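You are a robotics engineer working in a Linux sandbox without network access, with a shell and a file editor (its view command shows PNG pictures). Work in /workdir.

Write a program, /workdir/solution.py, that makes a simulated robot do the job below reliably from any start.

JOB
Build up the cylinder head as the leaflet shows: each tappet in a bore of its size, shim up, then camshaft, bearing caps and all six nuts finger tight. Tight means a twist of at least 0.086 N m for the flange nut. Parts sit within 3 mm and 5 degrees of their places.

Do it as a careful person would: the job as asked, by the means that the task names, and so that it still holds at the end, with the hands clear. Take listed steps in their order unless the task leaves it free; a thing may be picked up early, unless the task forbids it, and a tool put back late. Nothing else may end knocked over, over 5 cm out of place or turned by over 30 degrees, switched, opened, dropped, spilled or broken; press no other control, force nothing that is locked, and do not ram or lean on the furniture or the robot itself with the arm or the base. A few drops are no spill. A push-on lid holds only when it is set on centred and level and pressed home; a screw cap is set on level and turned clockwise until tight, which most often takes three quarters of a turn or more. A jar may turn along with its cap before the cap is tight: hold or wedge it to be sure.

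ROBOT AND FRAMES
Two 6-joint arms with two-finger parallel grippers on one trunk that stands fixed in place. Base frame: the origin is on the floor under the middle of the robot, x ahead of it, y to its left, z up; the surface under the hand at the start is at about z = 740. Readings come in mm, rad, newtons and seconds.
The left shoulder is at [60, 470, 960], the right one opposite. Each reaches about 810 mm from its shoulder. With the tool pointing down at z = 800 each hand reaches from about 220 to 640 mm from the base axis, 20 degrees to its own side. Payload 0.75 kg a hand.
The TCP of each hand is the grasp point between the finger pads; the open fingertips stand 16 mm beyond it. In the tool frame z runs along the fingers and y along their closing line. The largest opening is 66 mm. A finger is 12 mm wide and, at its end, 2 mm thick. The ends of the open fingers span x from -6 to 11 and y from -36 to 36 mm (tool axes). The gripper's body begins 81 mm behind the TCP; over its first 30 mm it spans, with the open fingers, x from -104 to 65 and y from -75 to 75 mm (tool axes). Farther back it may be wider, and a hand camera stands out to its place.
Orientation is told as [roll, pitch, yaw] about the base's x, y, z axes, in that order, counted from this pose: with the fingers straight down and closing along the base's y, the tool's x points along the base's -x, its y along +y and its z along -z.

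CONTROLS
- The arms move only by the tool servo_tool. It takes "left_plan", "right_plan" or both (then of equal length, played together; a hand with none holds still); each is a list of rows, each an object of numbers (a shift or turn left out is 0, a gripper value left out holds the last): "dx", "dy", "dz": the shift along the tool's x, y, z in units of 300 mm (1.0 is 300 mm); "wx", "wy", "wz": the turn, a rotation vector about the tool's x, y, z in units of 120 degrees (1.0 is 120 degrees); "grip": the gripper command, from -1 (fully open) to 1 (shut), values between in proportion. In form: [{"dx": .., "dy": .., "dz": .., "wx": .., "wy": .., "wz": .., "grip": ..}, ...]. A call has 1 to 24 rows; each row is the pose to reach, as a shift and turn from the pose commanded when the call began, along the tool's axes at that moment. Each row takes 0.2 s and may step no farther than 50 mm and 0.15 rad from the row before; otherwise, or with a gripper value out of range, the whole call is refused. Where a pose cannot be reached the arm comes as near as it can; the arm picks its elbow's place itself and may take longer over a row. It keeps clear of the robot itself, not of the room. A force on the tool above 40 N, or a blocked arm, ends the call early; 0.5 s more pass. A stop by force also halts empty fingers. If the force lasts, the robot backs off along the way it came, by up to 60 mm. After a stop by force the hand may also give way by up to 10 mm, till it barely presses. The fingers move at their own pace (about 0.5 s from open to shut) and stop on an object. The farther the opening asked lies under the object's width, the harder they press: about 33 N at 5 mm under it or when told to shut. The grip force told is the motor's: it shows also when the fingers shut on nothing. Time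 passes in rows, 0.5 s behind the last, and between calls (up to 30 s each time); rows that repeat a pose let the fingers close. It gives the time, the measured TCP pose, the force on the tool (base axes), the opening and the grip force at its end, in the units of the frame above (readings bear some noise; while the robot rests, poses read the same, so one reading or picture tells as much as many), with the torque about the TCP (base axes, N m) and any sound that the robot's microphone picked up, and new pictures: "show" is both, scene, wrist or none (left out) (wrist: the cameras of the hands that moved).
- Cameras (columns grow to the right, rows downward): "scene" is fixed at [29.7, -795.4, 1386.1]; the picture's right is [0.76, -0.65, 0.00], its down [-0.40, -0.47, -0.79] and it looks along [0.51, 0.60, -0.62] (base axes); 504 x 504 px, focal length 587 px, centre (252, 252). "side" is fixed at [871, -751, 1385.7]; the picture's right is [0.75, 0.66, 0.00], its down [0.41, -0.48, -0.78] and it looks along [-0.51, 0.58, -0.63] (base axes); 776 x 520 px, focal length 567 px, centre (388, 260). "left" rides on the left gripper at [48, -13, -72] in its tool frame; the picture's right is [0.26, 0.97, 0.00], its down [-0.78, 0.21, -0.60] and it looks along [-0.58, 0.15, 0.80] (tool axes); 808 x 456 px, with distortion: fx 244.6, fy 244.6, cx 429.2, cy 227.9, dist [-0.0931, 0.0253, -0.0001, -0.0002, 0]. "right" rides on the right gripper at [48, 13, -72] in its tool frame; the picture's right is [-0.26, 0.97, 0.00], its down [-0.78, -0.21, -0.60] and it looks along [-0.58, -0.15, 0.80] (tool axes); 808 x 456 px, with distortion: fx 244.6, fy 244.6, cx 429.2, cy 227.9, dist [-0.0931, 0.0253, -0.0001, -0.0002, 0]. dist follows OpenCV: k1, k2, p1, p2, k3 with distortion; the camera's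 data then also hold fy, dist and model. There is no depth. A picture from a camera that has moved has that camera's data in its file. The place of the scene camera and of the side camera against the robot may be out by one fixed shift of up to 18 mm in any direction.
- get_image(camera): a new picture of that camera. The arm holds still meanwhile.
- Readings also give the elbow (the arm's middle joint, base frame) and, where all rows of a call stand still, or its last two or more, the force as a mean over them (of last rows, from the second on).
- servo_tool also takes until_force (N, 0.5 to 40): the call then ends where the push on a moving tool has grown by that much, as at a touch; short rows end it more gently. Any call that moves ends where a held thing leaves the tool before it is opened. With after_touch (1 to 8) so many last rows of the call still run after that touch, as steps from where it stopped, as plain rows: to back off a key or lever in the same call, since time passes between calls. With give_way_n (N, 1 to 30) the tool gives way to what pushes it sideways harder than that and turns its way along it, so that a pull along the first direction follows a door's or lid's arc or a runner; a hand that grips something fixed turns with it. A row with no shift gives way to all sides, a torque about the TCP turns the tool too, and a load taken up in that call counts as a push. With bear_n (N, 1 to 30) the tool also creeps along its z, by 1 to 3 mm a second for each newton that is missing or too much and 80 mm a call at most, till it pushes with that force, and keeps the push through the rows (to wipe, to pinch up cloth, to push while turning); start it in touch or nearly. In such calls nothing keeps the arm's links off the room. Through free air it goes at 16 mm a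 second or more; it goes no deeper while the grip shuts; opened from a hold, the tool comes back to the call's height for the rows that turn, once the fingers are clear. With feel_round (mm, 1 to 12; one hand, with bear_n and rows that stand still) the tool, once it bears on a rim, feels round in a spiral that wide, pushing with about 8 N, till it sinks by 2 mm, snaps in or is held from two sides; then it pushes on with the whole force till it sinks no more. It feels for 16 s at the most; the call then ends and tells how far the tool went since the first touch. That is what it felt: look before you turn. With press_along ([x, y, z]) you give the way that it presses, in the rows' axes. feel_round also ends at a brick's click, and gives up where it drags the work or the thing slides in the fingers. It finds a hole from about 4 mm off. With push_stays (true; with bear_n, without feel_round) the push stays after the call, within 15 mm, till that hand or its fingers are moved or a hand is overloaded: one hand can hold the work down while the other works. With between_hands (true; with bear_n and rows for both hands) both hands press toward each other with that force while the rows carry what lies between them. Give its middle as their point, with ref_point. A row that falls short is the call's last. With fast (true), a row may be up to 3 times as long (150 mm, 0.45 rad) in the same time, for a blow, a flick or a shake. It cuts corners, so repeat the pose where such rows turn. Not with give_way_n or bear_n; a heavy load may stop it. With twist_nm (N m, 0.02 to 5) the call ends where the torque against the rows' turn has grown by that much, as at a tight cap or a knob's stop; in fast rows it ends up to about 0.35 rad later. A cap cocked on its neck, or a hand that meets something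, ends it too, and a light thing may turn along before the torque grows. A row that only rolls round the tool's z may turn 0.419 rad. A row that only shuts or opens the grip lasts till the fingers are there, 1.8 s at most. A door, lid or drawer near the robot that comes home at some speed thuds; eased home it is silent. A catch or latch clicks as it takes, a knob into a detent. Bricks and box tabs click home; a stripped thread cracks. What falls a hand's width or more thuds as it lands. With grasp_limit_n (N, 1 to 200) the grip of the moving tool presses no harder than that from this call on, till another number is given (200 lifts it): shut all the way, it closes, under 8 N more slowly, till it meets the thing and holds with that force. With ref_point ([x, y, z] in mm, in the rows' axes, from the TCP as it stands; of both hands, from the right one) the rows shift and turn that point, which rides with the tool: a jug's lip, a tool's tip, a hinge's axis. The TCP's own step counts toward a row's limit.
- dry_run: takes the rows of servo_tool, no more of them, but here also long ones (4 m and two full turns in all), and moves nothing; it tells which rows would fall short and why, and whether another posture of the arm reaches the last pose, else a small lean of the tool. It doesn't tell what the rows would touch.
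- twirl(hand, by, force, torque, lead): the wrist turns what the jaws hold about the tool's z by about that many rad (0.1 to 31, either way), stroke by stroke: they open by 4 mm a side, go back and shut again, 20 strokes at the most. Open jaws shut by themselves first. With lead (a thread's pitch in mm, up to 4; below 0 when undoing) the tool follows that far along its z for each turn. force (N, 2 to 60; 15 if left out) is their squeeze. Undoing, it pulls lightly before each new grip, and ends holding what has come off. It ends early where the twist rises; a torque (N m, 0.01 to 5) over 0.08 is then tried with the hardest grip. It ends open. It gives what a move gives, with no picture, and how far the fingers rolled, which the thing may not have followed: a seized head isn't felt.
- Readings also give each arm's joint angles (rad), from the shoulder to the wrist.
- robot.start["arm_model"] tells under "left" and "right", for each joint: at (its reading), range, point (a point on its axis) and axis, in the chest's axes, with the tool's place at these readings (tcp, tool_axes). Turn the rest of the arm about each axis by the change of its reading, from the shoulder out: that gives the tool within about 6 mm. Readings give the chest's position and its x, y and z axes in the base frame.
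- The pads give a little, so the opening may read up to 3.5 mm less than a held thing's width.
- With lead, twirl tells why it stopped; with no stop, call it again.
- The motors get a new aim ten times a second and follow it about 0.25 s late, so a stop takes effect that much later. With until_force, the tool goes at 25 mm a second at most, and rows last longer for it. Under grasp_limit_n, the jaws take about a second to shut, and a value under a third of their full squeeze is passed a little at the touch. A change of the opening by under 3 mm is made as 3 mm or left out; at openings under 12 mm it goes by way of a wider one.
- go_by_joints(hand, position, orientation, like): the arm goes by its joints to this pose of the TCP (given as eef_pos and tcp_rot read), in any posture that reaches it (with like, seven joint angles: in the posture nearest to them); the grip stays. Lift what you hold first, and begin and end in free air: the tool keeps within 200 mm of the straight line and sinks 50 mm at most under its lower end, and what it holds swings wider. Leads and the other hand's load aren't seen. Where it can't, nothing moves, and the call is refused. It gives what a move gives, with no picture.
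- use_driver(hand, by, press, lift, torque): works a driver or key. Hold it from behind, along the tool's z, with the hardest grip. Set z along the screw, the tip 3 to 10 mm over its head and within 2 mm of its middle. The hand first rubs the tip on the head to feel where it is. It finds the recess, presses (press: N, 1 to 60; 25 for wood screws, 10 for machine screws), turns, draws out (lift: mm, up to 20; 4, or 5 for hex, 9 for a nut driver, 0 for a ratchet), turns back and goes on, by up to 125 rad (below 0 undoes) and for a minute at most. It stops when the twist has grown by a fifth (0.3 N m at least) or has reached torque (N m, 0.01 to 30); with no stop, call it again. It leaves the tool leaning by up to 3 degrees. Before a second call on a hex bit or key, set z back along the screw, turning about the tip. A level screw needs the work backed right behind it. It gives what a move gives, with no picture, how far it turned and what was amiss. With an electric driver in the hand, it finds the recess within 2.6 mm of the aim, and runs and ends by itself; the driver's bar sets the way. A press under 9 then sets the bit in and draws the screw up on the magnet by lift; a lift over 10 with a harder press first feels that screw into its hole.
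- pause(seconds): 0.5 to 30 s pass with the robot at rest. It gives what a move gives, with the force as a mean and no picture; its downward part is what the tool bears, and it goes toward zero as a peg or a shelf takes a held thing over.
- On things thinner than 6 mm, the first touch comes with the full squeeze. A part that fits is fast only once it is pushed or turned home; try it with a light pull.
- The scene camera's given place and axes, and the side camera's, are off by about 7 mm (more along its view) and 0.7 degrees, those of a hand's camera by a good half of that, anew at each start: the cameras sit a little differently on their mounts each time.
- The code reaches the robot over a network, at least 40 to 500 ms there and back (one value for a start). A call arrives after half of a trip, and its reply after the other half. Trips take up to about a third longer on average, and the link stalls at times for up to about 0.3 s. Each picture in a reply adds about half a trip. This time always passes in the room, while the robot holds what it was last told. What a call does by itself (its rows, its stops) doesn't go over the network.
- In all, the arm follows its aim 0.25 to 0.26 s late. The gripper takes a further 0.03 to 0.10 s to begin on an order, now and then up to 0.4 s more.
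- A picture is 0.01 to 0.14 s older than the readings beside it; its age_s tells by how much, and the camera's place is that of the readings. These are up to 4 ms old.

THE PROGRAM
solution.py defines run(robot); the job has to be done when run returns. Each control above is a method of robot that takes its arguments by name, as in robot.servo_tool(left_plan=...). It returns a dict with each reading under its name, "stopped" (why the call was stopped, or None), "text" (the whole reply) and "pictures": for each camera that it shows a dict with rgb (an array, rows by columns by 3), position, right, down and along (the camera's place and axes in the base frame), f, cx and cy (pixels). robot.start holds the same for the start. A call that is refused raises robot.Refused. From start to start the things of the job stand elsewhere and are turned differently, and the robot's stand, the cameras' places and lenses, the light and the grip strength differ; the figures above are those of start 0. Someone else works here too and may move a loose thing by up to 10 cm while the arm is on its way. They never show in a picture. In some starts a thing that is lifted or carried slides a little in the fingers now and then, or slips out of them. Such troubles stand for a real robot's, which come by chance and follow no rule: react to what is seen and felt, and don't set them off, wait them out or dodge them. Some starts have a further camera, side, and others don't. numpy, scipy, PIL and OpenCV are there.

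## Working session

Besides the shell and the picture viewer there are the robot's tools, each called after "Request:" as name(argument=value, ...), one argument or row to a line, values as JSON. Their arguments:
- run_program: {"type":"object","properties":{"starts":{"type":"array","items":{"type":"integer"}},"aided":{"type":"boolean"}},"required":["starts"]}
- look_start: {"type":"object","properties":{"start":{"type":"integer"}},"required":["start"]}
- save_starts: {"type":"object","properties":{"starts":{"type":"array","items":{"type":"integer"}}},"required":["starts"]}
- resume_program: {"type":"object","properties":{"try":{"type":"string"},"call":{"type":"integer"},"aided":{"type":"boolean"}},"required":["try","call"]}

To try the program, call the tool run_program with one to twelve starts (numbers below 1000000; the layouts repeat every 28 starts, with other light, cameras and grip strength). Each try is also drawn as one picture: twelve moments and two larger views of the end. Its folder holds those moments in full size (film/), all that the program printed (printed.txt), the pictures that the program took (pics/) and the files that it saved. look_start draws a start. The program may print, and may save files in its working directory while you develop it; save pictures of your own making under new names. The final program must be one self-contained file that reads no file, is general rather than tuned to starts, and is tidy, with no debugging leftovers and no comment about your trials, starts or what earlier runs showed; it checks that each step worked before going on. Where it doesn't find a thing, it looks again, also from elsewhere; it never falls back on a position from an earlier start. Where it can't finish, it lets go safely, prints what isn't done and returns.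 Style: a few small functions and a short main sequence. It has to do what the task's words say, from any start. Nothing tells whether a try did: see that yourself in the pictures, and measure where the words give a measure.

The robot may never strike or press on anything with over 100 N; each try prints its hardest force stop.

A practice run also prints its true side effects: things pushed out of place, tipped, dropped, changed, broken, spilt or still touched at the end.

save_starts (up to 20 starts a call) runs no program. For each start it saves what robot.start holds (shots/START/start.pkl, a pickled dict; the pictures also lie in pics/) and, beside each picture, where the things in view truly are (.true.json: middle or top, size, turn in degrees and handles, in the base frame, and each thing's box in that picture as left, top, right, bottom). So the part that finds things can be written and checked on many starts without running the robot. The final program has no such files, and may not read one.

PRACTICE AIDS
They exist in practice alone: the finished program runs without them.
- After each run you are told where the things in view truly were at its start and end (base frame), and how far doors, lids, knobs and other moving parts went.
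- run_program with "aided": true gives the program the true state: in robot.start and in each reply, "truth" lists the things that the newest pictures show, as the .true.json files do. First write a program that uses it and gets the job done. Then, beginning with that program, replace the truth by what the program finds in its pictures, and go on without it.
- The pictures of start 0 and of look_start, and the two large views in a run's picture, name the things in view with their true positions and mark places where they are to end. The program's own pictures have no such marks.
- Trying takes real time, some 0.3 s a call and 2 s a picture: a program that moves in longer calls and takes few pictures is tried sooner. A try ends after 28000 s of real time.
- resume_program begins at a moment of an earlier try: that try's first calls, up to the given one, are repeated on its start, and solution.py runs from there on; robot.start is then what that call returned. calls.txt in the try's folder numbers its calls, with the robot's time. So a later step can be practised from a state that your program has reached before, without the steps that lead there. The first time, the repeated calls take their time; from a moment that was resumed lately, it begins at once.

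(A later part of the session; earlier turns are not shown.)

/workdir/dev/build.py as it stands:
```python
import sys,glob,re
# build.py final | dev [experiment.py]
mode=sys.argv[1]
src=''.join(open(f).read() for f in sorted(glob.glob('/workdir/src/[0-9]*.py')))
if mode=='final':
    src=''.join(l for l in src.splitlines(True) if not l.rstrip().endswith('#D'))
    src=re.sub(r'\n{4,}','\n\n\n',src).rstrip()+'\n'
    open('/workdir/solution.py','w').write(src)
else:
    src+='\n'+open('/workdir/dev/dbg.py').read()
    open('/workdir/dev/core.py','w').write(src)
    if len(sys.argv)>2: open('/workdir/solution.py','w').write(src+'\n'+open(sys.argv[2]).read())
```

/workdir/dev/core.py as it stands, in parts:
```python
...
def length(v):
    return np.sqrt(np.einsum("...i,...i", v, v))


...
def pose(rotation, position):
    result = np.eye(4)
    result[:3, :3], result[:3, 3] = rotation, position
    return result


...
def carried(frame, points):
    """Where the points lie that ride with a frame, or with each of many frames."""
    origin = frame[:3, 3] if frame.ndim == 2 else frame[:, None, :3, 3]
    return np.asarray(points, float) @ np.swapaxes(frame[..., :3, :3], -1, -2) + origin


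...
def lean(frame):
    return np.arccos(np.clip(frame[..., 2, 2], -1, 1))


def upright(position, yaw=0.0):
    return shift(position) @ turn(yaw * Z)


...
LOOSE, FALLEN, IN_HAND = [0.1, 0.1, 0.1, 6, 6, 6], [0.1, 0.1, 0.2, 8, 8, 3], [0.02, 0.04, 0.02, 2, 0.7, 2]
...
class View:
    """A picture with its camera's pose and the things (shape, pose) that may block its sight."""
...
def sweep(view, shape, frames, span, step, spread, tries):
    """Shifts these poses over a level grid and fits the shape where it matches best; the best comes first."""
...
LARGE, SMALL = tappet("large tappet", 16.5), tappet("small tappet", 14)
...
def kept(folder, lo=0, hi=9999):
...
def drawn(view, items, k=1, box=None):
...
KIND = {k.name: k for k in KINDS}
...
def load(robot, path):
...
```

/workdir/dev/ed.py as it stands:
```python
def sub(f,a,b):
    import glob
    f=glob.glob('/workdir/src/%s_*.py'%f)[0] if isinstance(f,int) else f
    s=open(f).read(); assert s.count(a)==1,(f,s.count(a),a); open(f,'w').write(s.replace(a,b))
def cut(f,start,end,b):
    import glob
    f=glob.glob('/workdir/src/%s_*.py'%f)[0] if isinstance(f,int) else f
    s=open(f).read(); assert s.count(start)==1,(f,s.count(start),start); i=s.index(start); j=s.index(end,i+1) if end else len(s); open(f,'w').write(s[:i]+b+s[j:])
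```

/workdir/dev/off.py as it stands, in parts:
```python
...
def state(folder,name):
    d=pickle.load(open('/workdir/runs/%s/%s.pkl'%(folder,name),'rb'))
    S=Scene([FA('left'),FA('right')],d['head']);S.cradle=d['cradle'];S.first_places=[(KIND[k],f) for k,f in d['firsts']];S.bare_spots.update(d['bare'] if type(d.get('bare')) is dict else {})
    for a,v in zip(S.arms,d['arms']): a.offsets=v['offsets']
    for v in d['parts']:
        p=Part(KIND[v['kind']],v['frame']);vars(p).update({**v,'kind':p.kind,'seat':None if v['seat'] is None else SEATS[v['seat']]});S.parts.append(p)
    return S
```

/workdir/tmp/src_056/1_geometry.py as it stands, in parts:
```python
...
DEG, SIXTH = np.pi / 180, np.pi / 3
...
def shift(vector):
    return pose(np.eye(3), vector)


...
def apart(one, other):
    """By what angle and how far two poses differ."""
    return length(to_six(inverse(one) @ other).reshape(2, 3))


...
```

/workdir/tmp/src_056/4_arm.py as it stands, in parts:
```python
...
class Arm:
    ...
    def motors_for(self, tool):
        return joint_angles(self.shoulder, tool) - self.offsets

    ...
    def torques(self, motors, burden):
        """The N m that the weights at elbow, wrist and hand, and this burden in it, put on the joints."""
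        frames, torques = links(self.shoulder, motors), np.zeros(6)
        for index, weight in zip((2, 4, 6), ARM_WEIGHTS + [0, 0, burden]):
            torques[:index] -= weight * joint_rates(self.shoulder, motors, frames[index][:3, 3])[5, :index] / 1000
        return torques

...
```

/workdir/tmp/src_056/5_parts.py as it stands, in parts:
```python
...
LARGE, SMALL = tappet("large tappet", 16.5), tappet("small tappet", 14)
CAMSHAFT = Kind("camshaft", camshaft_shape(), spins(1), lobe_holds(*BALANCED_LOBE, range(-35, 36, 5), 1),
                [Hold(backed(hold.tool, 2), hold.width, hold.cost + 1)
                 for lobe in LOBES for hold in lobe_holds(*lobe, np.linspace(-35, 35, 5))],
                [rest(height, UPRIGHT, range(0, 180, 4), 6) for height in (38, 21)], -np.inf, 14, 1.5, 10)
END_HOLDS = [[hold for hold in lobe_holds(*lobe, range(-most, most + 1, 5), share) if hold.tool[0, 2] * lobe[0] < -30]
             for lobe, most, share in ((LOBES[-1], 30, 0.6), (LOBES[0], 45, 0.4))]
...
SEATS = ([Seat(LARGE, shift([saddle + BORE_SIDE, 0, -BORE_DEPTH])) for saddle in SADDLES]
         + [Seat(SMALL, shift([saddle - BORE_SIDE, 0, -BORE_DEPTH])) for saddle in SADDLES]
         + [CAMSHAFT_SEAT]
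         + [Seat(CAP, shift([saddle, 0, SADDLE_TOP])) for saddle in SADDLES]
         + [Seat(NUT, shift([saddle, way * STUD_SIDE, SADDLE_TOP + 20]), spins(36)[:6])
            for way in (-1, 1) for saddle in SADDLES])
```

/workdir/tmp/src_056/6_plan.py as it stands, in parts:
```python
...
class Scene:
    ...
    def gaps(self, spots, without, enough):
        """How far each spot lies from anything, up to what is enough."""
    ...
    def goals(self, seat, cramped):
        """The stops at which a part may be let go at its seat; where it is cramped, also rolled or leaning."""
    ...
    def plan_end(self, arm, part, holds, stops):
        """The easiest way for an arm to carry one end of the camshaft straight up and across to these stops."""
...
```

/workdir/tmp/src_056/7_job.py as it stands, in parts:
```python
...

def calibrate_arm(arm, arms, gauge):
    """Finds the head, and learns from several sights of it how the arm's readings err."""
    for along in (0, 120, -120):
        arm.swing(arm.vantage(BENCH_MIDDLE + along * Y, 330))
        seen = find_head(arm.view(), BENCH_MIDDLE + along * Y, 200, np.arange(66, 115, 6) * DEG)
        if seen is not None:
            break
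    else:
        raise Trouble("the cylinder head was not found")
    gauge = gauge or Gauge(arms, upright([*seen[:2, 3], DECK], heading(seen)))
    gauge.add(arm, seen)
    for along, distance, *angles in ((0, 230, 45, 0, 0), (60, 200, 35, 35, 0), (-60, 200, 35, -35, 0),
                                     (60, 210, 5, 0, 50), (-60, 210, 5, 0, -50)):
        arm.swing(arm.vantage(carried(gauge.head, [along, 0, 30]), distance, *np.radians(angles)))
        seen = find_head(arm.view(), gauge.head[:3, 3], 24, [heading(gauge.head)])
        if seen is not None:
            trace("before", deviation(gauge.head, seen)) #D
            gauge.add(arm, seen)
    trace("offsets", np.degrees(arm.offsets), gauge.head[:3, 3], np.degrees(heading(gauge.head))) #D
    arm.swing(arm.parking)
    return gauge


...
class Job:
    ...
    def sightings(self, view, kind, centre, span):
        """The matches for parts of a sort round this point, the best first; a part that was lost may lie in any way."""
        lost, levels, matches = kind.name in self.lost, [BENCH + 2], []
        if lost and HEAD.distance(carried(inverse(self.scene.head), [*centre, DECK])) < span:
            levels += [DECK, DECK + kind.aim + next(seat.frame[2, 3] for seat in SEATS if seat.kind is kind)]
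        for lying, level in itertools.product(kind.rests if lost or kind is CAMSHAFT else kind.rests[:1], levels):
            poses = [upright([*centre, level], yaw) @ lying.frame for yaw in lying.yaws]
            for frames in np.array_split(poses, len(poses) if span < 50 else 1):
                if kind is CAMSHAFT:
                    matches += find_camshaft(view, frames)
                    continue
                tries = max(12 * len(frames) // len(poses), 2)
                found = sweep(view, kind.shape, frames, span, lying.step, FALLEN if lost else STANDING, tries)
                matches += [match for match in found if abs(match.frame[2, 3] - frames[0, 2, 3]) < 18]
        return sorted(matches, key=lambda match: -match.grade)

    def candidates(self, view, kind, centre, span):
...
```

View /workdir/tmp/z.png

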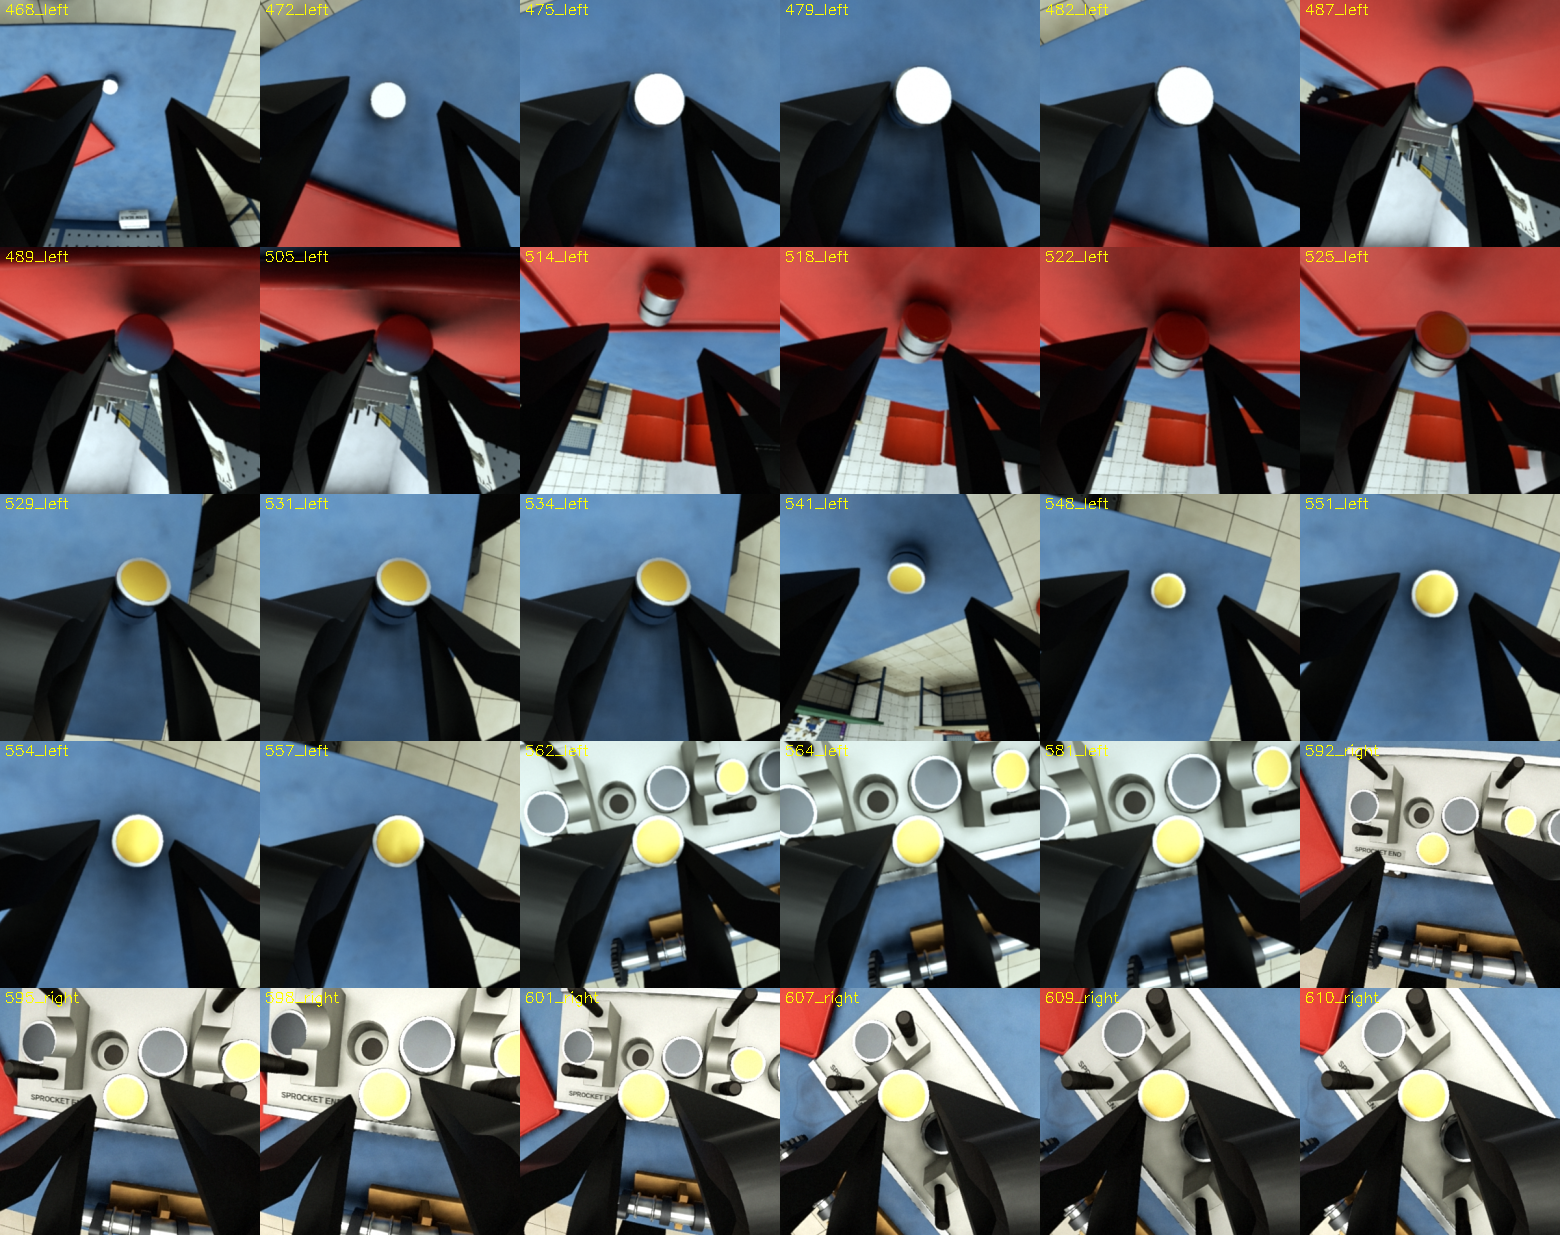

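```bash
cd /workdir && grep -n -A16 "def tappet_shape" src/2_shapes.py; cat dev/dbg.py | head -120; ls /tmp/store | wc -l; du -sh /tmp/store
```

```text
205:def tappet_shape(radius):
206-    shape = Shape(whiteness)
207-    shape.rod(0 * Z, 27 * Z, radius)
208-    shape.ring(27 * Z, radius - 0.4, SHINY, 30)
209-    shape.ring(27 * Z, radius - 2.62, -SHINY, 42)
210-    shape.ring(0 * Z, radius - 0.2, SHINY, 54, -Z)
211-    shape.band(0.3, 26.7, radius, SHINY, 72)
212-    shape.band(12, 15, radius, -1, 30)
213-    return shape
214-
215-
216-def cap_shape():
217-    shape, half, end = Shape(whiteness, whiteness), 7.9, 31.85
218-    shape.box([-half, -end, 0], [half, end, 20])
219-    shape.face([(half, end, 20), (-half, end, 20), (-half, -end, 20), (half, -end, 20)], 2.6)
220-    arch = [(half, -12.2 * np.cos(angle), 12.2 * np.sin(angle)) for angle in np.linspace(0, np.pi, 15)]
221-    for spin in spins(2):
import pickle as _pickle, time as _time, os as _os
np.set_printoptions(precision=2, suppress=True, linewidth=250)
_LOG = open("trace.txt", "w") if _os.path.exists("solution.py") and "runs" in _os.getcwd() else None
_STATE = dict(calls=0, t0=_time.time(), time=0, pics=0)
def _plain(x):
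    if isinstance(x, (float, np.floating)): return round(float(x), 2)
    if isinstance(x, np.integer): return int(x)
    if isinstance(x, np.ndarray): return "[" + " ".join("%g" % round(float(v), 1) for v in x.ravel()) + "]"
    if isinstance(x, (tuple, list)): return type(x)(_plain(v) for v in x) if type(x) in (tuple, list) else x
    return x
def trace(*a, level=0):
    if _LOG:
        print(f"[{_STATE['calls']} {_STATE['time']:.0f}s c{_time.process_time():.0f}]" + "  " * level, *[_plain(x) for x in a], file=_LOG, flush=True)
class Spy:
    def __init__(s, robot): s.robot, s.start, s.Refused, s.truth = robot, robot.start, robot.Refused, robot.start.get("truth")
    def __getattr__(s, name):
        if _STATE["calls"] > _STATE.get("last", 1e9) + 100: raise SystemExit("too many calls")
        def call(**kw):
            r = getattr(s.robot, name)(**kw); _STATE["calls"] += 1; _STATE["time"] = r.get("time", _STATE["time"])
            if r.get("truth"): s.truth = _STATE["truth"] = r["truth"]
            if r.get("pictures"): _STATE["pics"] = _STATE["calls"]
            if any("reach" in k for k in r): trace("!! reach", [k for k in r if "reach" in k])
            if r.get("stopped"): trace("!! stopped", r["stopped"])
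            if "sound" in r.get("text", "") or "heard" in r.get("text", ""): trace("!! sound", [l for l in r["text"].split("\n") if "sound" in l or "heard" in l])
            return r
        return call
def deviation(a, b): return (to_six(inverse(a) @ b) * [57.3, 57.3, 57.3, 1, 1, 1]).round(1)
def tilt_of(h): return round(np.degrees(np.arctan2(-h.tool[2,0],-h.tool[2,2])))
def versus(part):
    c = carried(part.frame, (part.kind.shape.low + part.kind.shape.high) / 2)
    t = [t for t in _STATE.get("truth") or [] if t["name"] == part.kind.name]
    if not t: return ""
    t = min(t, key=lambda t: length(t["centre"] - c))
    return "TRUE %s yaw %s tilt %s off %s" % (t["centre"], t["yaw"], t["tilt"], (c - t["centre"]).round(1))
def keep(tag, view, arm, job, part=None, match=None, **more):
    d = dict(tag=tag, call=_STATE["calls"], jpg=cv2.imencode(".png", view.rgb)[1], camera=view.camera, focal=view.focal, centre=view.centre, lens=view.lens,
             tool=arm.tool, opening=arm.opening, side=arm.side, head=job.scene.head, cradle=job.scene.cradle, parts=[(KINDS.index(p.kind) if 0 else p.kind.name, p.frame) for p in job.scene.parts],
             kind=part and part.kind.name, guess=part and part.frame, frame=match and match.frame, truth=_STATE.get("truth"), more=more)
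    with open("views%02d.pkl" % (_STATE["calls"] // 150), "ab") as f: _pickle.dump(d, f)
def kept(folder, lo=0, hi=9999):
    import glob
    out = []
    for name in sorted(glob.glob(folder + "/views*.pkl")):
      with open(name, "rb") as f:
        while True:
            try: d = _pickle.load(f)
            except EOFError: break
            if not lo <= d.get("call", 0) <= hi: continue
            v = View(dict(rgb=cv2.imdecode(d["jpg"], 1), f=d["focal"][0], fy=d["focal"][1], cx=d["centre"][0] + .5, cy=d["centre"][1] + .5, dist=d["lens"]), d["camera"])
            if "tool" in d: v.blinds = [(finger_shape(d["opening"]), d["tool"])]
            if "parts" in d: v.blinds += [(HEAD, d["head"])] + [(KIND[n].shape, F) for n, F in d["parts"]]
            v.info = d; out.append(v)
    return out
def drawn(view, items, k=1, box=None):
    im = cv2.resize(view.rgb[..., ::-1], None, fx=k, fy=k, interpolation=cv2.INTER_CUBIC)
    for shape, frame in items:
        for p in view.edges(shape, frame)[1]:
            cv2.circle(im, tuple((((p + .5) * k - .5) * 16).round().astype(int).tolist()), 12 if k < 2 else 20, (255, 0, 255), -1, cv2.LINE_AA, 4)
    if box is not None:
        c = np.clip(view.pixels(np.array(box[0], float)), box[1], view.size - box[1]); x0, y0 = ((c - box[1]) * k).astype(int); n = int(2 * box[1] * k)
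        im = im[y0:y0 + n, x0:x0 + n].copy()
    return im
KIND = {k.name: k for k in KINDS}
def save(job, name):
    d = dict(arms=[{k: getattr(a, k) for k in ("offsets", "command", "mount", "astray")} for a in job.arms], head=job.scene.head, cradle=job.scene.cradle, job={k: getattr(job, k) for k in ("last_seen", "lost")}, bare=job.scene.bare_spots, firsts=[(k.name, f) for k, f in job.scene.first_places],
             parts=[{**vars(p), "kind": p.kind.name, "seat": next((i for i, s in enumerate(SEATS) if s is p.seat), None)} for p in job.scene.parts], calls=_STATE["calls"])
    _pickle.dump(d, open("%s.pkl" % name, "wb")); trace("SAVED", name, _STATE["calls"])
def load(robot, path):
    d = _pickle.load(open(path, "rb"))
    robot.start.setdefault("pictures", {})
    for s in ("left", "right"): robot.start["pictures"].setdefault(s, dict(right=X, down=Y, along=Z, position=Z))
    job = Job(robot); arms = job.arms; _STATE["calls"] = d["calls"]
    for a, v in zip(arms, d["arms"]): vars(a).update(v)
    job.scene.head = d["head"]; job.scene.cradle = job.scene.cradle_home = d["cradle"]; job.scene.bare_spots.update(d["bare"] if type(d.get("bare")) is dict else {}); vars(job).update(d["job"]); job.scene.first_places = [(KIND[k], f) for k, f in d["firsts"]]
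    for v in d["parts"]:
        p = Part(KIND[v["kind"]], v["frame"]); vars(p).update({**v, "kind": p.kind, "seat": None if v["seat"] is None else SEATS[v["seat"]]}); job.scene.parts.append(p)
    return job
def _troubled(job, trouble):
    _STATE["troubles"] = _STATE.get("troubles", 0) + 1
    r = job.arms[0].robot.get_image(camera="scene")
    if _STATE["troubles"] > _STATE.get("most", 12) or _STATE["calls"] > _STATE.get("last", 2000): raise SystemExit("too many troubles")
Job.troubled = _troubled
def things(truth, name):
    return sorted({tuple(t["centre"]): t for t in truth if name in t["name"]}.values(), key=lambda t: t["centre"])
178
7.9G	/tmp/store
```

```bash
cd /workdir && python3 dev/build.py dev; cat dev/idv.py | head -40; cat > tmp/a.py <<'E'
from core import *
import json
def vw(run,n):
    b='/workdir/runs/%s/pics/%s'%(run,n);j=json.load(open(b+'.json'));j['rgb']=cv2.imread(b+'.png')[...,::-1].copy()
    R=np.array([j['right'],j['down'],j['along']]).T;u,s,vt=np.linalg.svd(R)
    return View(j,pose(u@vt,j['position']))
ims=[]
for n,px in (('253_left',(406,142)),('257_left',(400,154)),('292_left',(418,238)),('319_left',(385,142)),('472_left',(427,194))):
    v=vw('056_start232',n);ray=v.camera[:3,:3]@np.r_[(np.array(px)-v.centre)/v.focal,1];c=v.camera[:3,3]+ray*(767-v.camera[2,3])/ray[2]
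    for name,r in zip(('up','over','side'),SMALL.rests):
        ms=[m for y in r.yaws for m in sweep(v,SMALL.shape,[upright([*c[:2],742],y)@r.frame],18,r.step,FALLEN,3)]
        ms.sort(key=lambda m:-m.grade);m=ms[0]
        print(n,name,m.count,round(m.share,2),round(m.grade,1),np.degrees(lean(m.frame)).round(),m.frame[:3,3])
        ims.append(drawn(v,[(SMALL.shape,m.frame)],3,(c,50)))
cv2.imwrite('/workdir/tmp/z.png',np.hstack([np.vstack(ims[i:i+3]) for i in range(0,15,3)]))
E
dev/py ../tmp/a.py
```

```text
from core import *
import sys,glob
ims=[]
for run in sorted(glob.glob('/tmp/store/%s*'%sys.argv[1])):
    for v in kept(run):
        d=v.info
        if d['tag']=='identify':
            K=KIND[d['kind']];t=min((t for t in d['truth'] if t['name']==K.name),key=lambda t:length(t['centre']-d['guess'][:3,3]))
            if t['tilt']<3 and lean(d['frame'])<.1: continue
            c=carried(d['guess'],K.shape.middle);r={'f':30,'b':90}.get(K.name[0],60);v.blinds=v.blinds[:1]
            im=cv2.resize(drawn(v,[(K.shape,d['frame'])],180//r,(c,r)),(180,180),interpolation=cv2.INTER_AREA);cv2.putText(im,'%s %d T%d'%(run[-2:],d['call'],t['tilt']),(2,12),0,.4,(0,255,255));ims.append(im)
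while len(ims)%8: ims.append(0*ims[0])
cv2.imwrite('/workdir/tmp/z.png',np.vstack([np.hstack(ims[i:i+8]) for i in range(0,len(ims),8)]))
253_left up 77 0.88 19.7 2.0 [528.41 224.06 742.2 ]
253_left over 60 0.71 17.8 176.0 [525.66 224.64 773.2 ]
253_left side 54 0.64 15.1 128.0 [526.42 224.61 770.41]
257_left up 85 0.94 17.5 2.0 [536.41 233.95 749.9 ]
257_left over 76 0.95 21.3 175.0 [536.13 235.12 776.94]
257_left side 25 0.42 1.2 99.0 [547.74 221.66 762.08]
292_left up 6 0.08 -11.7 0.0 [421.07 423.39 741.73]
292_left over 16 0.22 -5.3 176.0 [405.9  415.78 771.32]
292_left side 57 0.95 11.0 89.0 [406.48 429.51 758.64]
319_left up 6 0.07 -14.5 1.0 [372.02 402.63 741.66]
319_left over 67 0.82 11.9 175.0 [392.03 390.77 769.11]
319_left side 24 0.43 -0.5 90.0 [404.11 383.76 756.23]
472_left up 4 0.06 -12.6 0.0 [375.8  403.23 742.09]
472_left over 60 0.91 24.1 179.0 [390.01 384.53 763.43]
472_left side 18 0.31 -2.1 88.0 [399.88 393.68 752.74]
```

View /workdir/tmp/z.png

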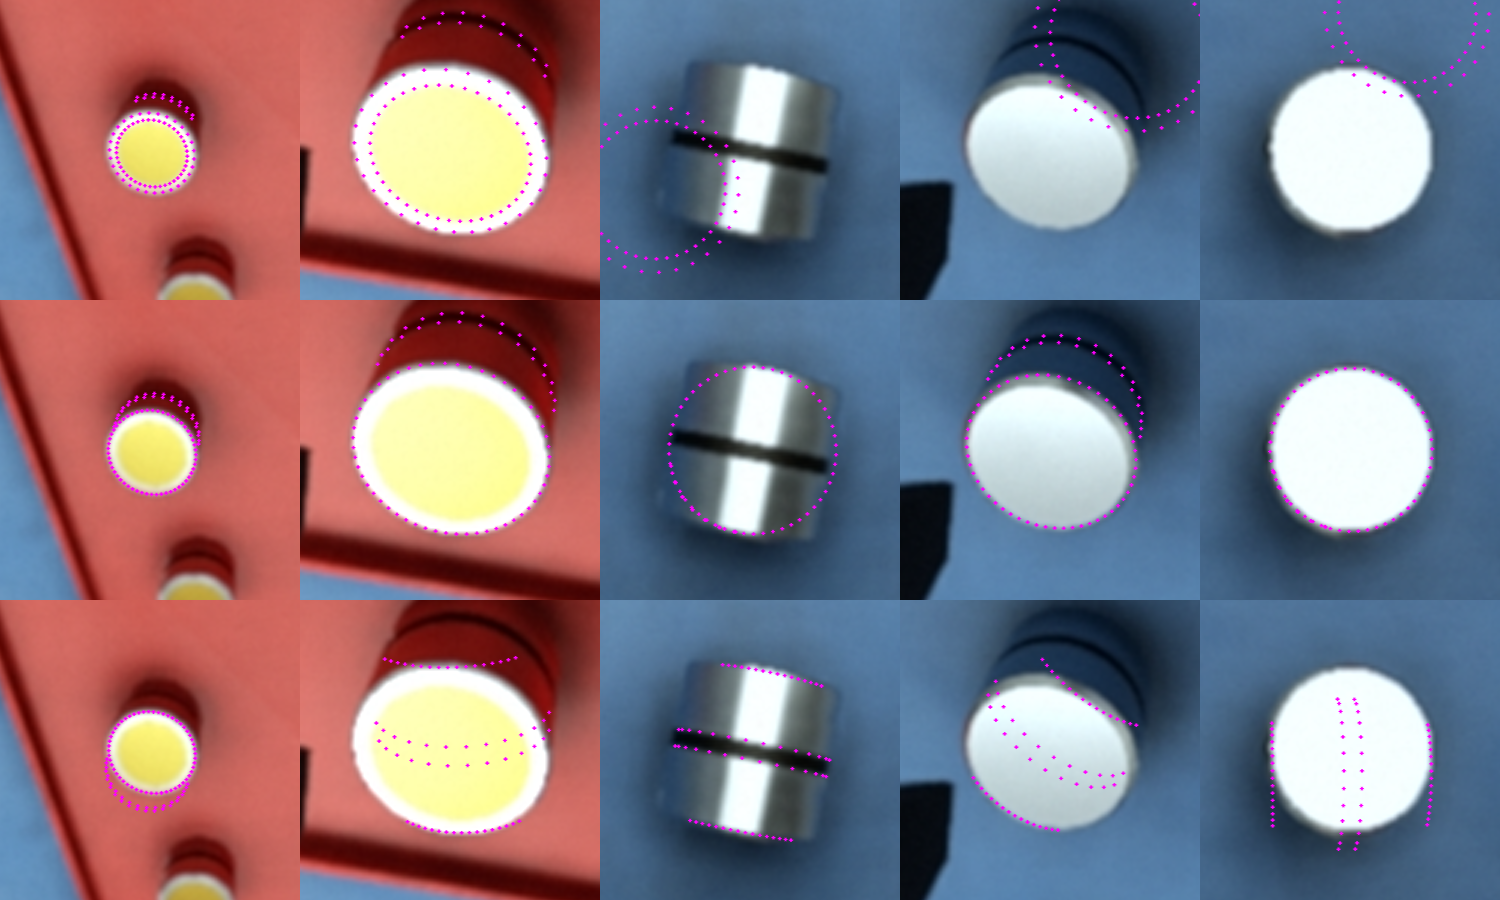

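```bash
cd /workdir && cat dev/off.py dev/q2.py; cat > tmp/a.py <<'E'
from core import *
import glob,time
n=0
for run in sorted(glob.glob('/tmp/store/0[345]*')):
    try: vs=kept(run)
    except Exception as e: continue
    for v in vs:
        d=v.info
        if d['tag']=='identify' and d['kind'] and 'tappet' in d['kind'] and d['truth']:
            K=KIND[d['kind']];c=carried(d['guess'],K.shape.middle)
            ts=[t for t in d['truth'] if t['name']==K.name]
            if not ts: continue
            t=min(ts,key=lambda t:length(t['centre']-c))
            if length(t['centre']-c)>30: continue
            v.blinds=v.blinds[:2];out=[]
            for r in K.rests:
                ms=[m for y in r.yaws for m in sweep(v,K.shape,[upright([*c[:2],t['centre'][2]-14],y)@r.frame],18,r.step,FALLEN,2)]
                m=max(ms,key=lambda m:m.grade);out.append('%3d %.2f %5.1f L%3d'%(m.count,m.share,m.grade,np.degrees(lean(m.frame))))
            print(run[11:],d['call'],K.name[0],'tilt %3d z %d'%(t['tilt'],t['centre'][2]),' | '.join(out),flush=True)
E
timeout 560 dev/py ../tmp/a.py > tmp/a.txt; sort -k5,5n tmp/a.txt | cut -c1-120 | head -120; wc -l tmp/a.txt
```

```text
from p1 import *
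def state(folder,name):
    d=pickle.load(open('/workdir/runs/%s/%s.pkl'%(folder,name),'rb'))
    S=Scene([FA('left'),FA('right')],d['head']);S.cradle=d['cradle'];S.first_places=[(KIND[k],f) for k,f in d['firsts']];S.bare_spots.update(d['bare'] if type(d.get('bare')) is dict else {})
    for a,v in zip(S.arms,d['arms']): a.offsets=v['offsets']
    for v in d['parts']:
        p=Part(KIND[v['kind']],v['frame']);vars(p).update({**v,'kind':p.kind,'seat':None if v['seat'] is None else SEATS[v['seat']]});S.parts.append(p)
    return S
from p1 import *
import core
LOG=[]
def fake(*moves):
    for arm,path in moves: arm.motors=path[-1]
    LOG.append([m[1] for m in moves])
core.play=fake
FA.move=lambda arm,path,o=None:(arm,arm.spared(path))
for s in range(28):
    S=scene(s);part=next(p for p in S.parts if p.kind is CAMSHAFT);seat=SEATS[6];t0=time.time()
    S.parts=[p for p in S.parts if p.kind not in(LARGE,SMALL)]+[Part(x.kind,S.head@x.frame) for x in SEATS[:6]]
    r=S.plan_shared(part,seat);t1=time.time()-t0
    if not r: print(s,'none');continue
    holds,stop=r;o=''
    for arm,h in zip(S.arms,holds):
        arm.weight=h.weight
        arm.motors=arm.motors_for(part.frame@h.tool);o+=' | tq %.1f tilt %d roll %d'%(arm.torques(arm.motors,h.weight)[1],np.degrees(np.arcsin(h.tool[0,2])),np.degrees(np.arctan2(-h.tool[1,2],-h.tool[2,2])))
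    LOG.clear();T={a:raised(stop.frame@h.tool,37) for a,h in zip(S.arms,holds)}
    hoist(T)
    paths=[np.concatenate([l[k] for l in LOG]) for k in (0,1)]
    d=[length((S.arms[0].tool_at(a)-S.arms[1].tool_at(b))[:3,3]) for a,b in zip(*paths)]
    gap=S.clearance(np.array([S.arms[0].tool_at(m)@inverse(holds[0].tool) for m in paths[0][6:]]),CAMSHAFT.shape.skin,part,20).min()
    print(s,o,'d %.1f'%np.ptp(d),'gap %.0f'%gap,'room',[np.minimum(p-LOWEST,HIGHEST-p).min(0)[1:].round(2) for p in paths],'%.1fs'%t1,flush=True)
034_start30 167 s tilt   0 z 753  85 0.97  27.3 L  0 |  76 0.93  22.2 L178 |  25 0.45   1.5 L 91
034_start35 116 l tilt   0 z 757  83 0.93  27.0 L  0 |  75 0.94  20.4 L177 |  18 0.36  -0.8 L103
034_start39 184 s tilt   0 z 757  79 0.89  21.9 L  0 |  78 0.95  20.3 L177 |  22 0.39  -0.3 L 92
034_start45 270 l tilt   0 z 753  88 0.98  33.7 L  0 |  77 0.94  25.3 L178 |  21 0.38  -0.2 L 91
035_start67 284 l tilt   0 z 811  30 0.83  10.5 L  1 |   4 0.19  -1.4 L178 |  20 0.48   2.6 L 80
035_start67 289 l tilt   0 z 811  39 0.83  15.0 L  1 |  18 0.31  -3.4 L174 |  16 0.48   1.9 L 86
035_start67 296 l tilt   0 z 811  38 0.84  16.0 L  0 |  16 0.21  -6.3 L168 |  13 0.45   1.6 L 88
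035_start67 419 l tilt   0 z 811  41 0.85  14.9 L  1 |  17 0.36  -1.6 L175 |  20 0.56   2.1 L 83
035_start68 216 s tilt   0 z 827  53 0.90  18.1 L  0 |  37 0.77   9.4 L178 |  21 0.54   3.5 L 81
035_start68 311 s tilt   0 z 827  92 1.00  31.6 L  0 |  79 0.96  23.3 L179 |  27 0.48   2.9 L 90
035_start68 326 s tilt   0 z 827  94 1.00  34.0 L  0 |  80 0.95  28.6 L179 |  25 0.45   3.9 L 90
035_start68 341 s tilt   0 z 827  59 0.92  20.7 L  0 |  43 0.81  13.2 L178 |  22 0.48   3.1 L 80
035_start68 356 s tilt   0 z 827  92 1.00  31.6 L  0 |  78 0.95  22.8 L179 |  25 0.45   2.6 L 90
035_start68 373 s tilt   0 z 827  92 1.00  30.5 L  0 |  77 0.94  23.5 L179 |  26 0.46   3.3 L 91
035_start80 284 s tilt   0 z 757  85 0.94  14.8 L  0 |  75 0.94  19.6 L177 |  24 0.42   1.8 L 89
035_start80 378 s tilt   0 z 757  76 0.88  19.0 L  0 |  73 0.91  15.5 L178 |  22 0.39  -2.8 L 89
036_start57 97 l tilt   0 z 757  81 0.90  23.9 L  0 |  76 0.95  20.3 L177 |  54 0.96  13.4 L 89
036_start67 472 s tilt   0 z 753  86 0.96  22.7 L  0 |  74 0.90  16.2 L177 |  25 0.45   0.0 L 92
036_start68 277 s tilt   0 z 827  65 0.93  22.6 L  0 |  52 0.88  15.8 L177 |  26 0.47   3.7 L 82
036_start68 292 s tilt   0 z 827  92 1.00  33.3 L  0 |  79 0.96  24.0 L179 |  26 0.46   3.3 L 90
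036_start68 307 s tilt   0 z 827  93 0.99  32.0 L  0 |  79 0.94  28.3 L179 |  48 0.60   7.3 L125
036_start81 69 l tilt   0 z 757  85 0.94  30.7 L  0 |  76 0.95  26.3 L178 |  17 0.33  -0.5 L 90
039_start101 105 l tilt   0 z 757  85 0.94  28.3 L  0 |  76 0.95  21.2 L178 |  20 0.34  -0.8 L 92
039_start101 129 l tilt   0 z 757  82 0.91  26.8 L  0 |  75 0.94  19.3 L177 |  19 0.35  -2.6 L 91
039_start101 283 s tilt   0 z 757  82 0.91  23.5 L  0 |  76 0.93  19.7 L177 |  25 0.45   1.7 L 91
039_start103 56 l tilt   0 z 757  85 0.94  26.0 L  0 |  73 0.89  20.0 L177 |  20 0.35  -2.0 L 96
039_start106 103 l tilt   0 z 757  86 0.96  25.1 L  0 |  76 0.95  19.9 L178 |  20 0.33  -2.1 L 86
040_start116 498 s tilt   0 z 753  88 0.98  29.9 L  0 |  78 0.95  25.2 L178 |  25 0.45   1.3 L 92
040_start120 134 l tilt   0 z 757  74 0.84  19.0 L  0 |  67 0.82  14.1 L176 |  20 0.33  -3.5 L 90
040_start120 200 l tilt   0 z 757  75 0.83  19.1 L  0 |  70 0.85  13.7 L176 |  20 0.36  -4.5 L 98
040_start120 224 l tilt   0 z 757  79 0.90  21.7 L  0 |  71 0.87  16.9 L177 |  22 0.39  -2.0 L 98
040_start121 128 l tilt   0 z 757  81 0.92  21.2 L  0 |  75 0.91  20.0 L177 |  20 0.36  -1.3 L 89
040_start122 241 s tilt   0 z 757  84 0.93  22.5 L  0 |  75 0.91  19.6 L177 |  24 0.43   2.6 L 90
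040_start127 132 l tilt   0 z 757  82 0.91  23.0 L  0 |  75 0.94  20.6 L177 |  20 0.38  -1.9 L102
040_start132 314 s tilt   0 z 827  89 0.99  24.9 L  0 |  72 0.88  16.3 L177 |  32 0.57   2.1 L 92
045_start170 62 l tilt   0 z 757  83 0.92  32.0 L  0 |  76 0.95  24.9 L178 |  20 0.36  -1.0 L 92
045_start178 115 l tilt   0 z 757  83 0.92  29.8 L  0 |  72 0.90  23.3 L178 |  20 0.36  -1.1 L 91
045_start178 333 s tilt   0 z 757  82 0.91  23.9 L  0 |  77 0.94  21.7 L177 |  26 0.46   0.4 L 92
045_start178 452 s tilt   0 z 753  87 0.99  33.7 L  0 |  77 0.94  26.5 L178 |  26 0.46   2.1 L 90
045_start179 179 l tilt   0 z 811  47 0.85  18.9 L  0 |  20 0.34  -0.5 L168 |  14 0.54   3.2 L 81
045_start179 188 l tilt   0 z 811  49 0.88  20.4 L  0 |  26 0.41   0.5 L153 |  14 0.54   3.5 L 81
045_start180 230 s tilt   0 z 757  81 0.91  20.9 L  0 |  77 0.94  18.5 L176 |  22 0.39  -1.4 L 91
045_start184 341 s tilt   0 z 827  93 1.00  36.5 L  0 |  80 0.98  29.4 L179 |  25 0.45   5.1 L 90
045_start186 103 l tilt   0 z 757  80 0.89  23.4 L  0 |  74 0.93  19.8 L177 |  19 0.34  -2.2 L 90
045_start190 297 s tilt   0 z 757  89 0.99  16.9 L  0 |  78 0.95  21.9 L178 |  25 0.42   0.7 L 89
045_start190 422 s tilt   0 z 753  87 0.99  31.0 L  0 |  74 0.90  22.8 L178 |  24 0.43  -0.3 L 89
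053_start11 279 l tilt   0 z 811  24 0.77   8.5 L  0 |   2 0.14  -2.1 L179 |  15 0.43   0.9 L 78
053_start11 284 l tilt   0 z 811  42 0.82  16.7 L  0 |  25 0.54   3.9 L179 |  16 0.52   2.4 L 83
053_start12 131 l tilt   0 z 757  84 0.95  32.9 L  0 |  75 0.94  22.4 L178 |  21 0.38  -0.0 L 89
053_start16 234 s tilt   0 z 757  84 0.93  26.1 L  0 |  76 0.93  22.3 L178 |  27 0.48   1.6 L 91
053_start199 303 l tilt   0 z 753  87 0.97  23.9 L  0 |  73 0.91  16.6 L178 |  11 0.29  -2.0 L 91
053_start199 518 s tilt   0 z 827  90 1.00  18.6 L  0 |  74 0.90  16.7 L178 |  34 0.57   2.9 L 98
053_start199 80 l tilt   0 z 757  84 0.93  16.3 L  0 |  75 0.91  18.0 L177 |  22 0.37  -2.5 L 90
053_start22 67 l tilt   0 z 757  79 0.90  21.3 L  0 |  70 0.85  16.7 L176 |  21 0.36  -1.6 L 89
053_start23 152 l tilt   0 z 811  38 0.95  13.4 L  0 |  27 1.00   6.9 L178 |   5 0.28  -0.6 L 89
053_start23 157 l tilt   0 z 811  46 0.84  16.7 L  1 |   7 0.13  -7.4 L177 |  14 0.52   1.7 L 82
053_start23 166 l tilt   0 z 811  45 0.83  16.8 L  0 |   4 0.13  -5.0 L177 |  16 0.53   1.7 L 82
053_start23 175 l tilt   0 z 811  45 0.83  17.2 L  1 |   1 0.03  -6.2 L179 |  16 0.53   2.8 L 83
053_start23 184 l tilt   0 z 811  46 0.85  16.1 L  0 |  22 0.43   0.6 L174 |  12 0.55   1.7 L 81
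053_start3 170 s tilt   0 z 757  83 0.92  20.1 L  0 |  75 0.91  16.7 L176 |  26 0.43  -0.8 L 87
053_start24 385 s tilt  10 z 829  82 0.87  23.8 L  8 |  28 0.34  -7.3 L169 |  24 0.43  -0.1 L 92
035_start67 216 l tilt  12 z 821  73 0.81  20.3 L 10 |  13 0.23  -5.9 L172 |  14 0.45   0.8 L 91
034_start30 125 s tilt  90 z 758  19 0.22 -10.8 L  3 |  29 0.35  -7.3 L162 |  36 0.67   6.2 L 86
034_start30 130 s tilt  90 z 758  16 0.18 -11.9 L 13 |  31 0.38  -6.8 L178 |  58 1.00  13.2 L 89
034_start35 81 l tilt  90 z 761  14 0.16 -13.0 L  4 |  14 0.17 -11.2 L170 |  48 0.83   9.6 L 88
034_start45 160 l tilt  90 z 761  10 0.12 -13.1 L  2 |  28 0.34  -9.4 L166 |  51 0.88  12.3 L 90
034_start49 104 l tilt  90 z 761  15 0.16 -13.0 L  7 |  27 0.34  -4.8 L166 |  46 0.82  10.9 L 88
036_start67 441 s tilt  90 z 758  20 0.22 -12.4 L  9 |  31 0.38  -7.3 L168 |  45 0.78  11.2 L 89
040_start116 440 s tilt  90 z 828  23 0.25  -9.1 L  9 |  15 0.20  -7.8 L160 |  59 0.98  18.1 L 90
045_start178 357 s tilt  90 z 758  22 0.25 -10.0 L  3 |  28 0.34  -6.5 L168 |  51 0.88  13.0 L 87
036_start65 100 l tilt 155 z 822  15 0.22  -7.7 L  5 |  58 0.73   8.5 L162 |  36 0.62   4.4 L 78
036_start65 109 l tilt 155 z 822  32 0.40  -5.1 L 12 |  14 0.17 -10.0 L175 |  14 0.45   0.3 L104
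036_start65 118 l tilt 155 z 822  25 0.35  -2.7 L 17 |  57 0.81  15.3 L157 |  13 0.46   0.0 L 94
036_start65 126 l tilt 155 z 822  26 0.36  -4.7 L 17 |  60 0.75   9.1 L162 |  33 0.57   2.7 L 78
036_start65 135 l tilt 155 z 822  31 0.39  -5.3 L 10 |  13 0.16  -9.6 L175 |  22 0.38   0.6 L 88
036_start65 141 l tilt 155 z 822  22 0.31  -2.8 L 15 |  57 0.83  12.3 L160 |  24 0.41   0.7 L102
036_start65 149 l tilt 155 z 822  21 0.29  -4.7 L 17 |  62 0.77   9.8 L162 |  33 0.61   2.1 L 77
036_start65 157 l tilt 155 z 822  34 0.42  -3.1 L 10 |  16 0.20  -9.7 L174 |  10 0.43   0.4 L 94
036_start65 165 l tilt 155 z 822  27 0.38  -1.6 L 17 |  59 0.84  16.3 L157 |  21 0.41  -0.4 L 84
036_start65 179 l tilt 155 z 822  37 0.46  -4.5 L 11 |  13 0.16  -9.5 L175 |  15 0.60   0.4 L 93
036_start65 185 l tilt 155 z 822  21 0.29  -3.4 L 15 |  58 0.85  17.2 L153 |  12 0.40  -0.9 L 96
036_start65 193 l tilt 155 z 822  16 0.23  -7.0 L  4 |  61 0.76   8.5 L162 |  32 0.55   1.8 L 76
036_start65 201 l tilt 155 z 822  31 0.40  -4.6 L 10 |  18 0.22  -9.7 L171 |  22 0.38   0.5 L 86
036_start65 206 l tilt 155 z 822  29 0.40  -2.0 L 17 |  61 0.90  18.1 L153 |  25 0.42   0.6 L102
036_start65 219 l tilt 155 z 822  29 0.32  -8.5 L  5 |  18 0.22  -9.1 L175 |  25 0.43   1.0 L 88
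036_start65 227 l tilt 155 z 822  26 0.36  -2.5 L 17 |  58 0.87  18.7 L153 |  11 0.41  -1.8 L 95
036_start65 235 l tilt 155 z 822  22 0.31  -5.4 L 17 |  58 0.72   7.4 L164 |  17 0.40  -0.4 L 80
034_start45 197 l tilt 180 z 753  20 0.23 -10.6 L  3 |  78 0.95  22.4 L178 |  24 0.43  -1.6 L 94
035_start80 328 s tilt 180 z 753  10 0.12 -14.3 L  3 |  68 0.83  13.7 L176 |  22 0.41  -0.5 L 86
040_start116 252 s tilt 180 z 753   5 0.06 -14.0 L  0 |  76 0.93  16.0 L176 |  24 0.41   1.8 L 92
045_start178 391 s tilt 180 z 753   7 0.08 -14.3 L  2 |  76 0.93  16.4 L175 |  23 0.42  -0.3 L 85
045_start190 356 s tilt 180 z 753   4 0.05 -15.1 L  0 |  69 0.84  16.1 L176 |  23 0.43   0.7 L 86
053_start199 146 l tilt 180 z 753   8 0.09 -14.6 L  6 |  70 0.85  11.2 L176 |  21 0.35  -3.6 L 84
93 tmp/a.txt
```

```bash
cd /workdir && cat > tmp/e.py <<'E'
from ed import *
sub(7,"""        return sorted(matches, key=lambda match: -match.grade)
""","""        return sorted(matches, key=lambda match: rank(kind, match))
""")
sub(7,"""def calibrate_arm(arm, arms, gauge):""","""def rank(kind, match):
    \"\"\"Low for a good match; as a tappet's plain foot also matches its top, one that shows the shim goes first.\"\"\"
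    shim = kind in (LARGE, SMALL) and match.share > 0.75 and lean(match.frame) < 20 * DEG
    return -match.grade - 8 * shim


def calibrate_arm(arm, arms, gauge):""")
E
dev/py ../tmp/e.py; python3 dev/build.py dev; cat dev/p1.py | head -40; ls -d runs/*_start1 runs/*_start29 runs/*_start57 runs/*_start85 runs/*_start4 runs/*_start32| tr '\n' ' '; ls runs/053_start1; cat > tmp/a.py <<'E'
from off import *
S=state('053_start1','seat5');part=next(p for p in S.parts if p.kind is CAMSHAFT);F=part.frame.copy();print(F)
for dx in (0,-20,-40):
  for dy in (0,40,80,120,160):
    part.frame=shift([dx,dy,0])@F
    stops = sorted(S.goals(SEATS[6], False), key=lambda stop: apart(stop.frame, part.frame)[0])[:2]
    ends = [S.plan_end(arm, part, holds, stops) for arm, holds in zip(S.arms, END_HOLDS)]
    axis=carried(part.frame, np.arange(-130, 171, 5)[:, None] * X)
    print(dx,dy,[round(float(e.cost),1) for e in ends],S.gaps(axis,part,40).min().round(),[a.torques(a.motors_for(part.frame@e.hold.tool),e.hold.weight)[1].round(1) for a,e in zip(S.arms,ends) if e.hold],flush=True)
E
dev/py ../tmp/a.py
```

```text
from core import *
import os,pickle,sys,time,core
lay=pickle.load(open('/workdir/tmp/layouts2.pkl','rb'))
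class FA(Arm):
    def __init__(s,side):
        s.side=side;s.way=1 if side=='left' else -1;s.shoulder=np.array([60.,470*s.way,960]);s.offsets=np.zeros(6);s.load=None;s.weight=0;s.handiest=np.array([400,400*s.way,742.])
def scene(s,dx=0):
    H,th=lay[s];H=upright([H[0,3]+dx,H[1,3],DECK],90*DEG if H.shape!=(4,4) else heading(H))
    S=Scene([FA('left'),FA('right')],H)
    for t in th:
        k=KIND[t['name']]
        if k is CAMSHAFT:
            F=upright(t['centre'],np.radians(t['yaw']+180))@shift(-20.2*X)@turn(np.radians({1:126,4:-33}.get(s,0))*X)
            S.cradle=upright([*F[:2,3],PLATE],heading(F)) if t['centre'][2]>775 else upright([H[0,3]-167,H[1,3]-10,PLATE],90*DEG)
        else: F=upright([*t['centre'][:2],744],np.radians(t['yaw']))
        S.parts.append(Part(k,F));S.first_places.append((k,F))
    return S
def route(S,part,seat):
    txt=''
    try:
        for k in range(5):
            c,arm,h,stops,_=S.plan(part,seat);p=S.choose_stop(arm,part,h,[Stop(part.frame,0,0)]).frame@h.tool
            st=S.choose_stop(arm,part,h,stops);q=st.frame@h.tool
            txt+='%s%d'%(arm.side[0],tilt_of(h))
            if part.fallen or seat.kind is CAMSHAFT: txt+='[%d,%d]'%tuple(round(180-np.degrees(lean(f))) for f in(p,q))
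            e=S.effort(arm,np.array([p,q]),h.width,part).max()
            if e>.6: txt+='(%.1f)'%e
            l=np.degrees(lean(st.frame));txt+='/%d'%round(l) if l>1 else ''
            if st.guided: break
            part.frame=st.frame;txt+='d' if part.frame[2,3]>800 else 'c' if abs(part.frame[2,3]-751)<1 else 't'
    except Trouble: txt+='XXX'
    return txt
if __name__=='__main__':
  for s in map(int,sys.argv[1:]):
    S=scene(s);o=[];t0=time.time()
    for seat in SEATS[:int(os.environ.get('N',16))]:
        w=(S.head@seat.frame)[:3,3]
        part=min((p for p in S.parts if p.kind is seat.kind and not p.seat),key=lambda p:length(p.middle-w))
        txt=route(S,part,seat)
        part.frame=S.head@seat.frame;part.seat=seat
runs/007_start1 runs/008_start4 runs/024_start1 runs/024_start4 runs/025_start1 runs/026_start1 runs/026_start4 runs/027_start1 runs/028_start29 runs/028_start32 runs/034_start29 runs/035_start57 runs/036_start57 runs/039_start85 runs/044_start1 runs/044_start4 runs/049_start1 runs/049_start4 runs/053_start1 calls.txt
film
film.png
found.pkl
pics
printed.txt
seat0.pkl
seat1.pkl
seat10.pkl
seat11.pkl
seat12.pkl
seat13.pkl
seat14.pkl
seat15.pkl
seat2.pkl
seat3.pkl
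seat4.pkl
seat5.pkl
seat6.pkl
seat7.pkl
seat8.pkl
seat9.pkl
solution.py
trace.txt
views00.pkl
views01.pkl
views02.pkl
views03.pkl
views04.pkl
views05.pkl
views06.pkl
views07.pkl
[[   0.05    0.53    0.85  542.56]
 [   1.     -0.07   -0.02 -164.18]
 [   0.04    0.85   -0.53  759.86]
 [   0.      0.      0.      1.  ]]
0 0 [inf, inf] 15.0 []
0 40 [39.0, inf] 15.0 [np.float64(15.1)]
0 80 [30.3, inf] 15.0 [np.float64(14.6)]
0 120 [23.4, inf] 15.0 [np.float64(14.2)]
0 160 [17.8, inf] 15.0 [np.float64(13.6)]
-20 0 [inf, inf] 15.0 []
-20 40 [33.4, inf] 15.0 [np.float64(14.8)]
-20 80 [26.3, inf] 15.0 [np.float64(14.3)]
-20 120 [19.7, inf] 15.0 [np.float64(13.9)]
-20 160 [14.5, inf] 15.0 [np.float64(13.3)]
-40 0 [inf, inf] 15.0 []
-40 40 [inf, inf] 15.0 []
-40 80 [inf, inf] 15.0 []
-40 120 [16.5, inf] 15.0 [np.float64(13.5)]
-40 160 [11.7, inf] 15.0 [np.float64(12.9)]
```

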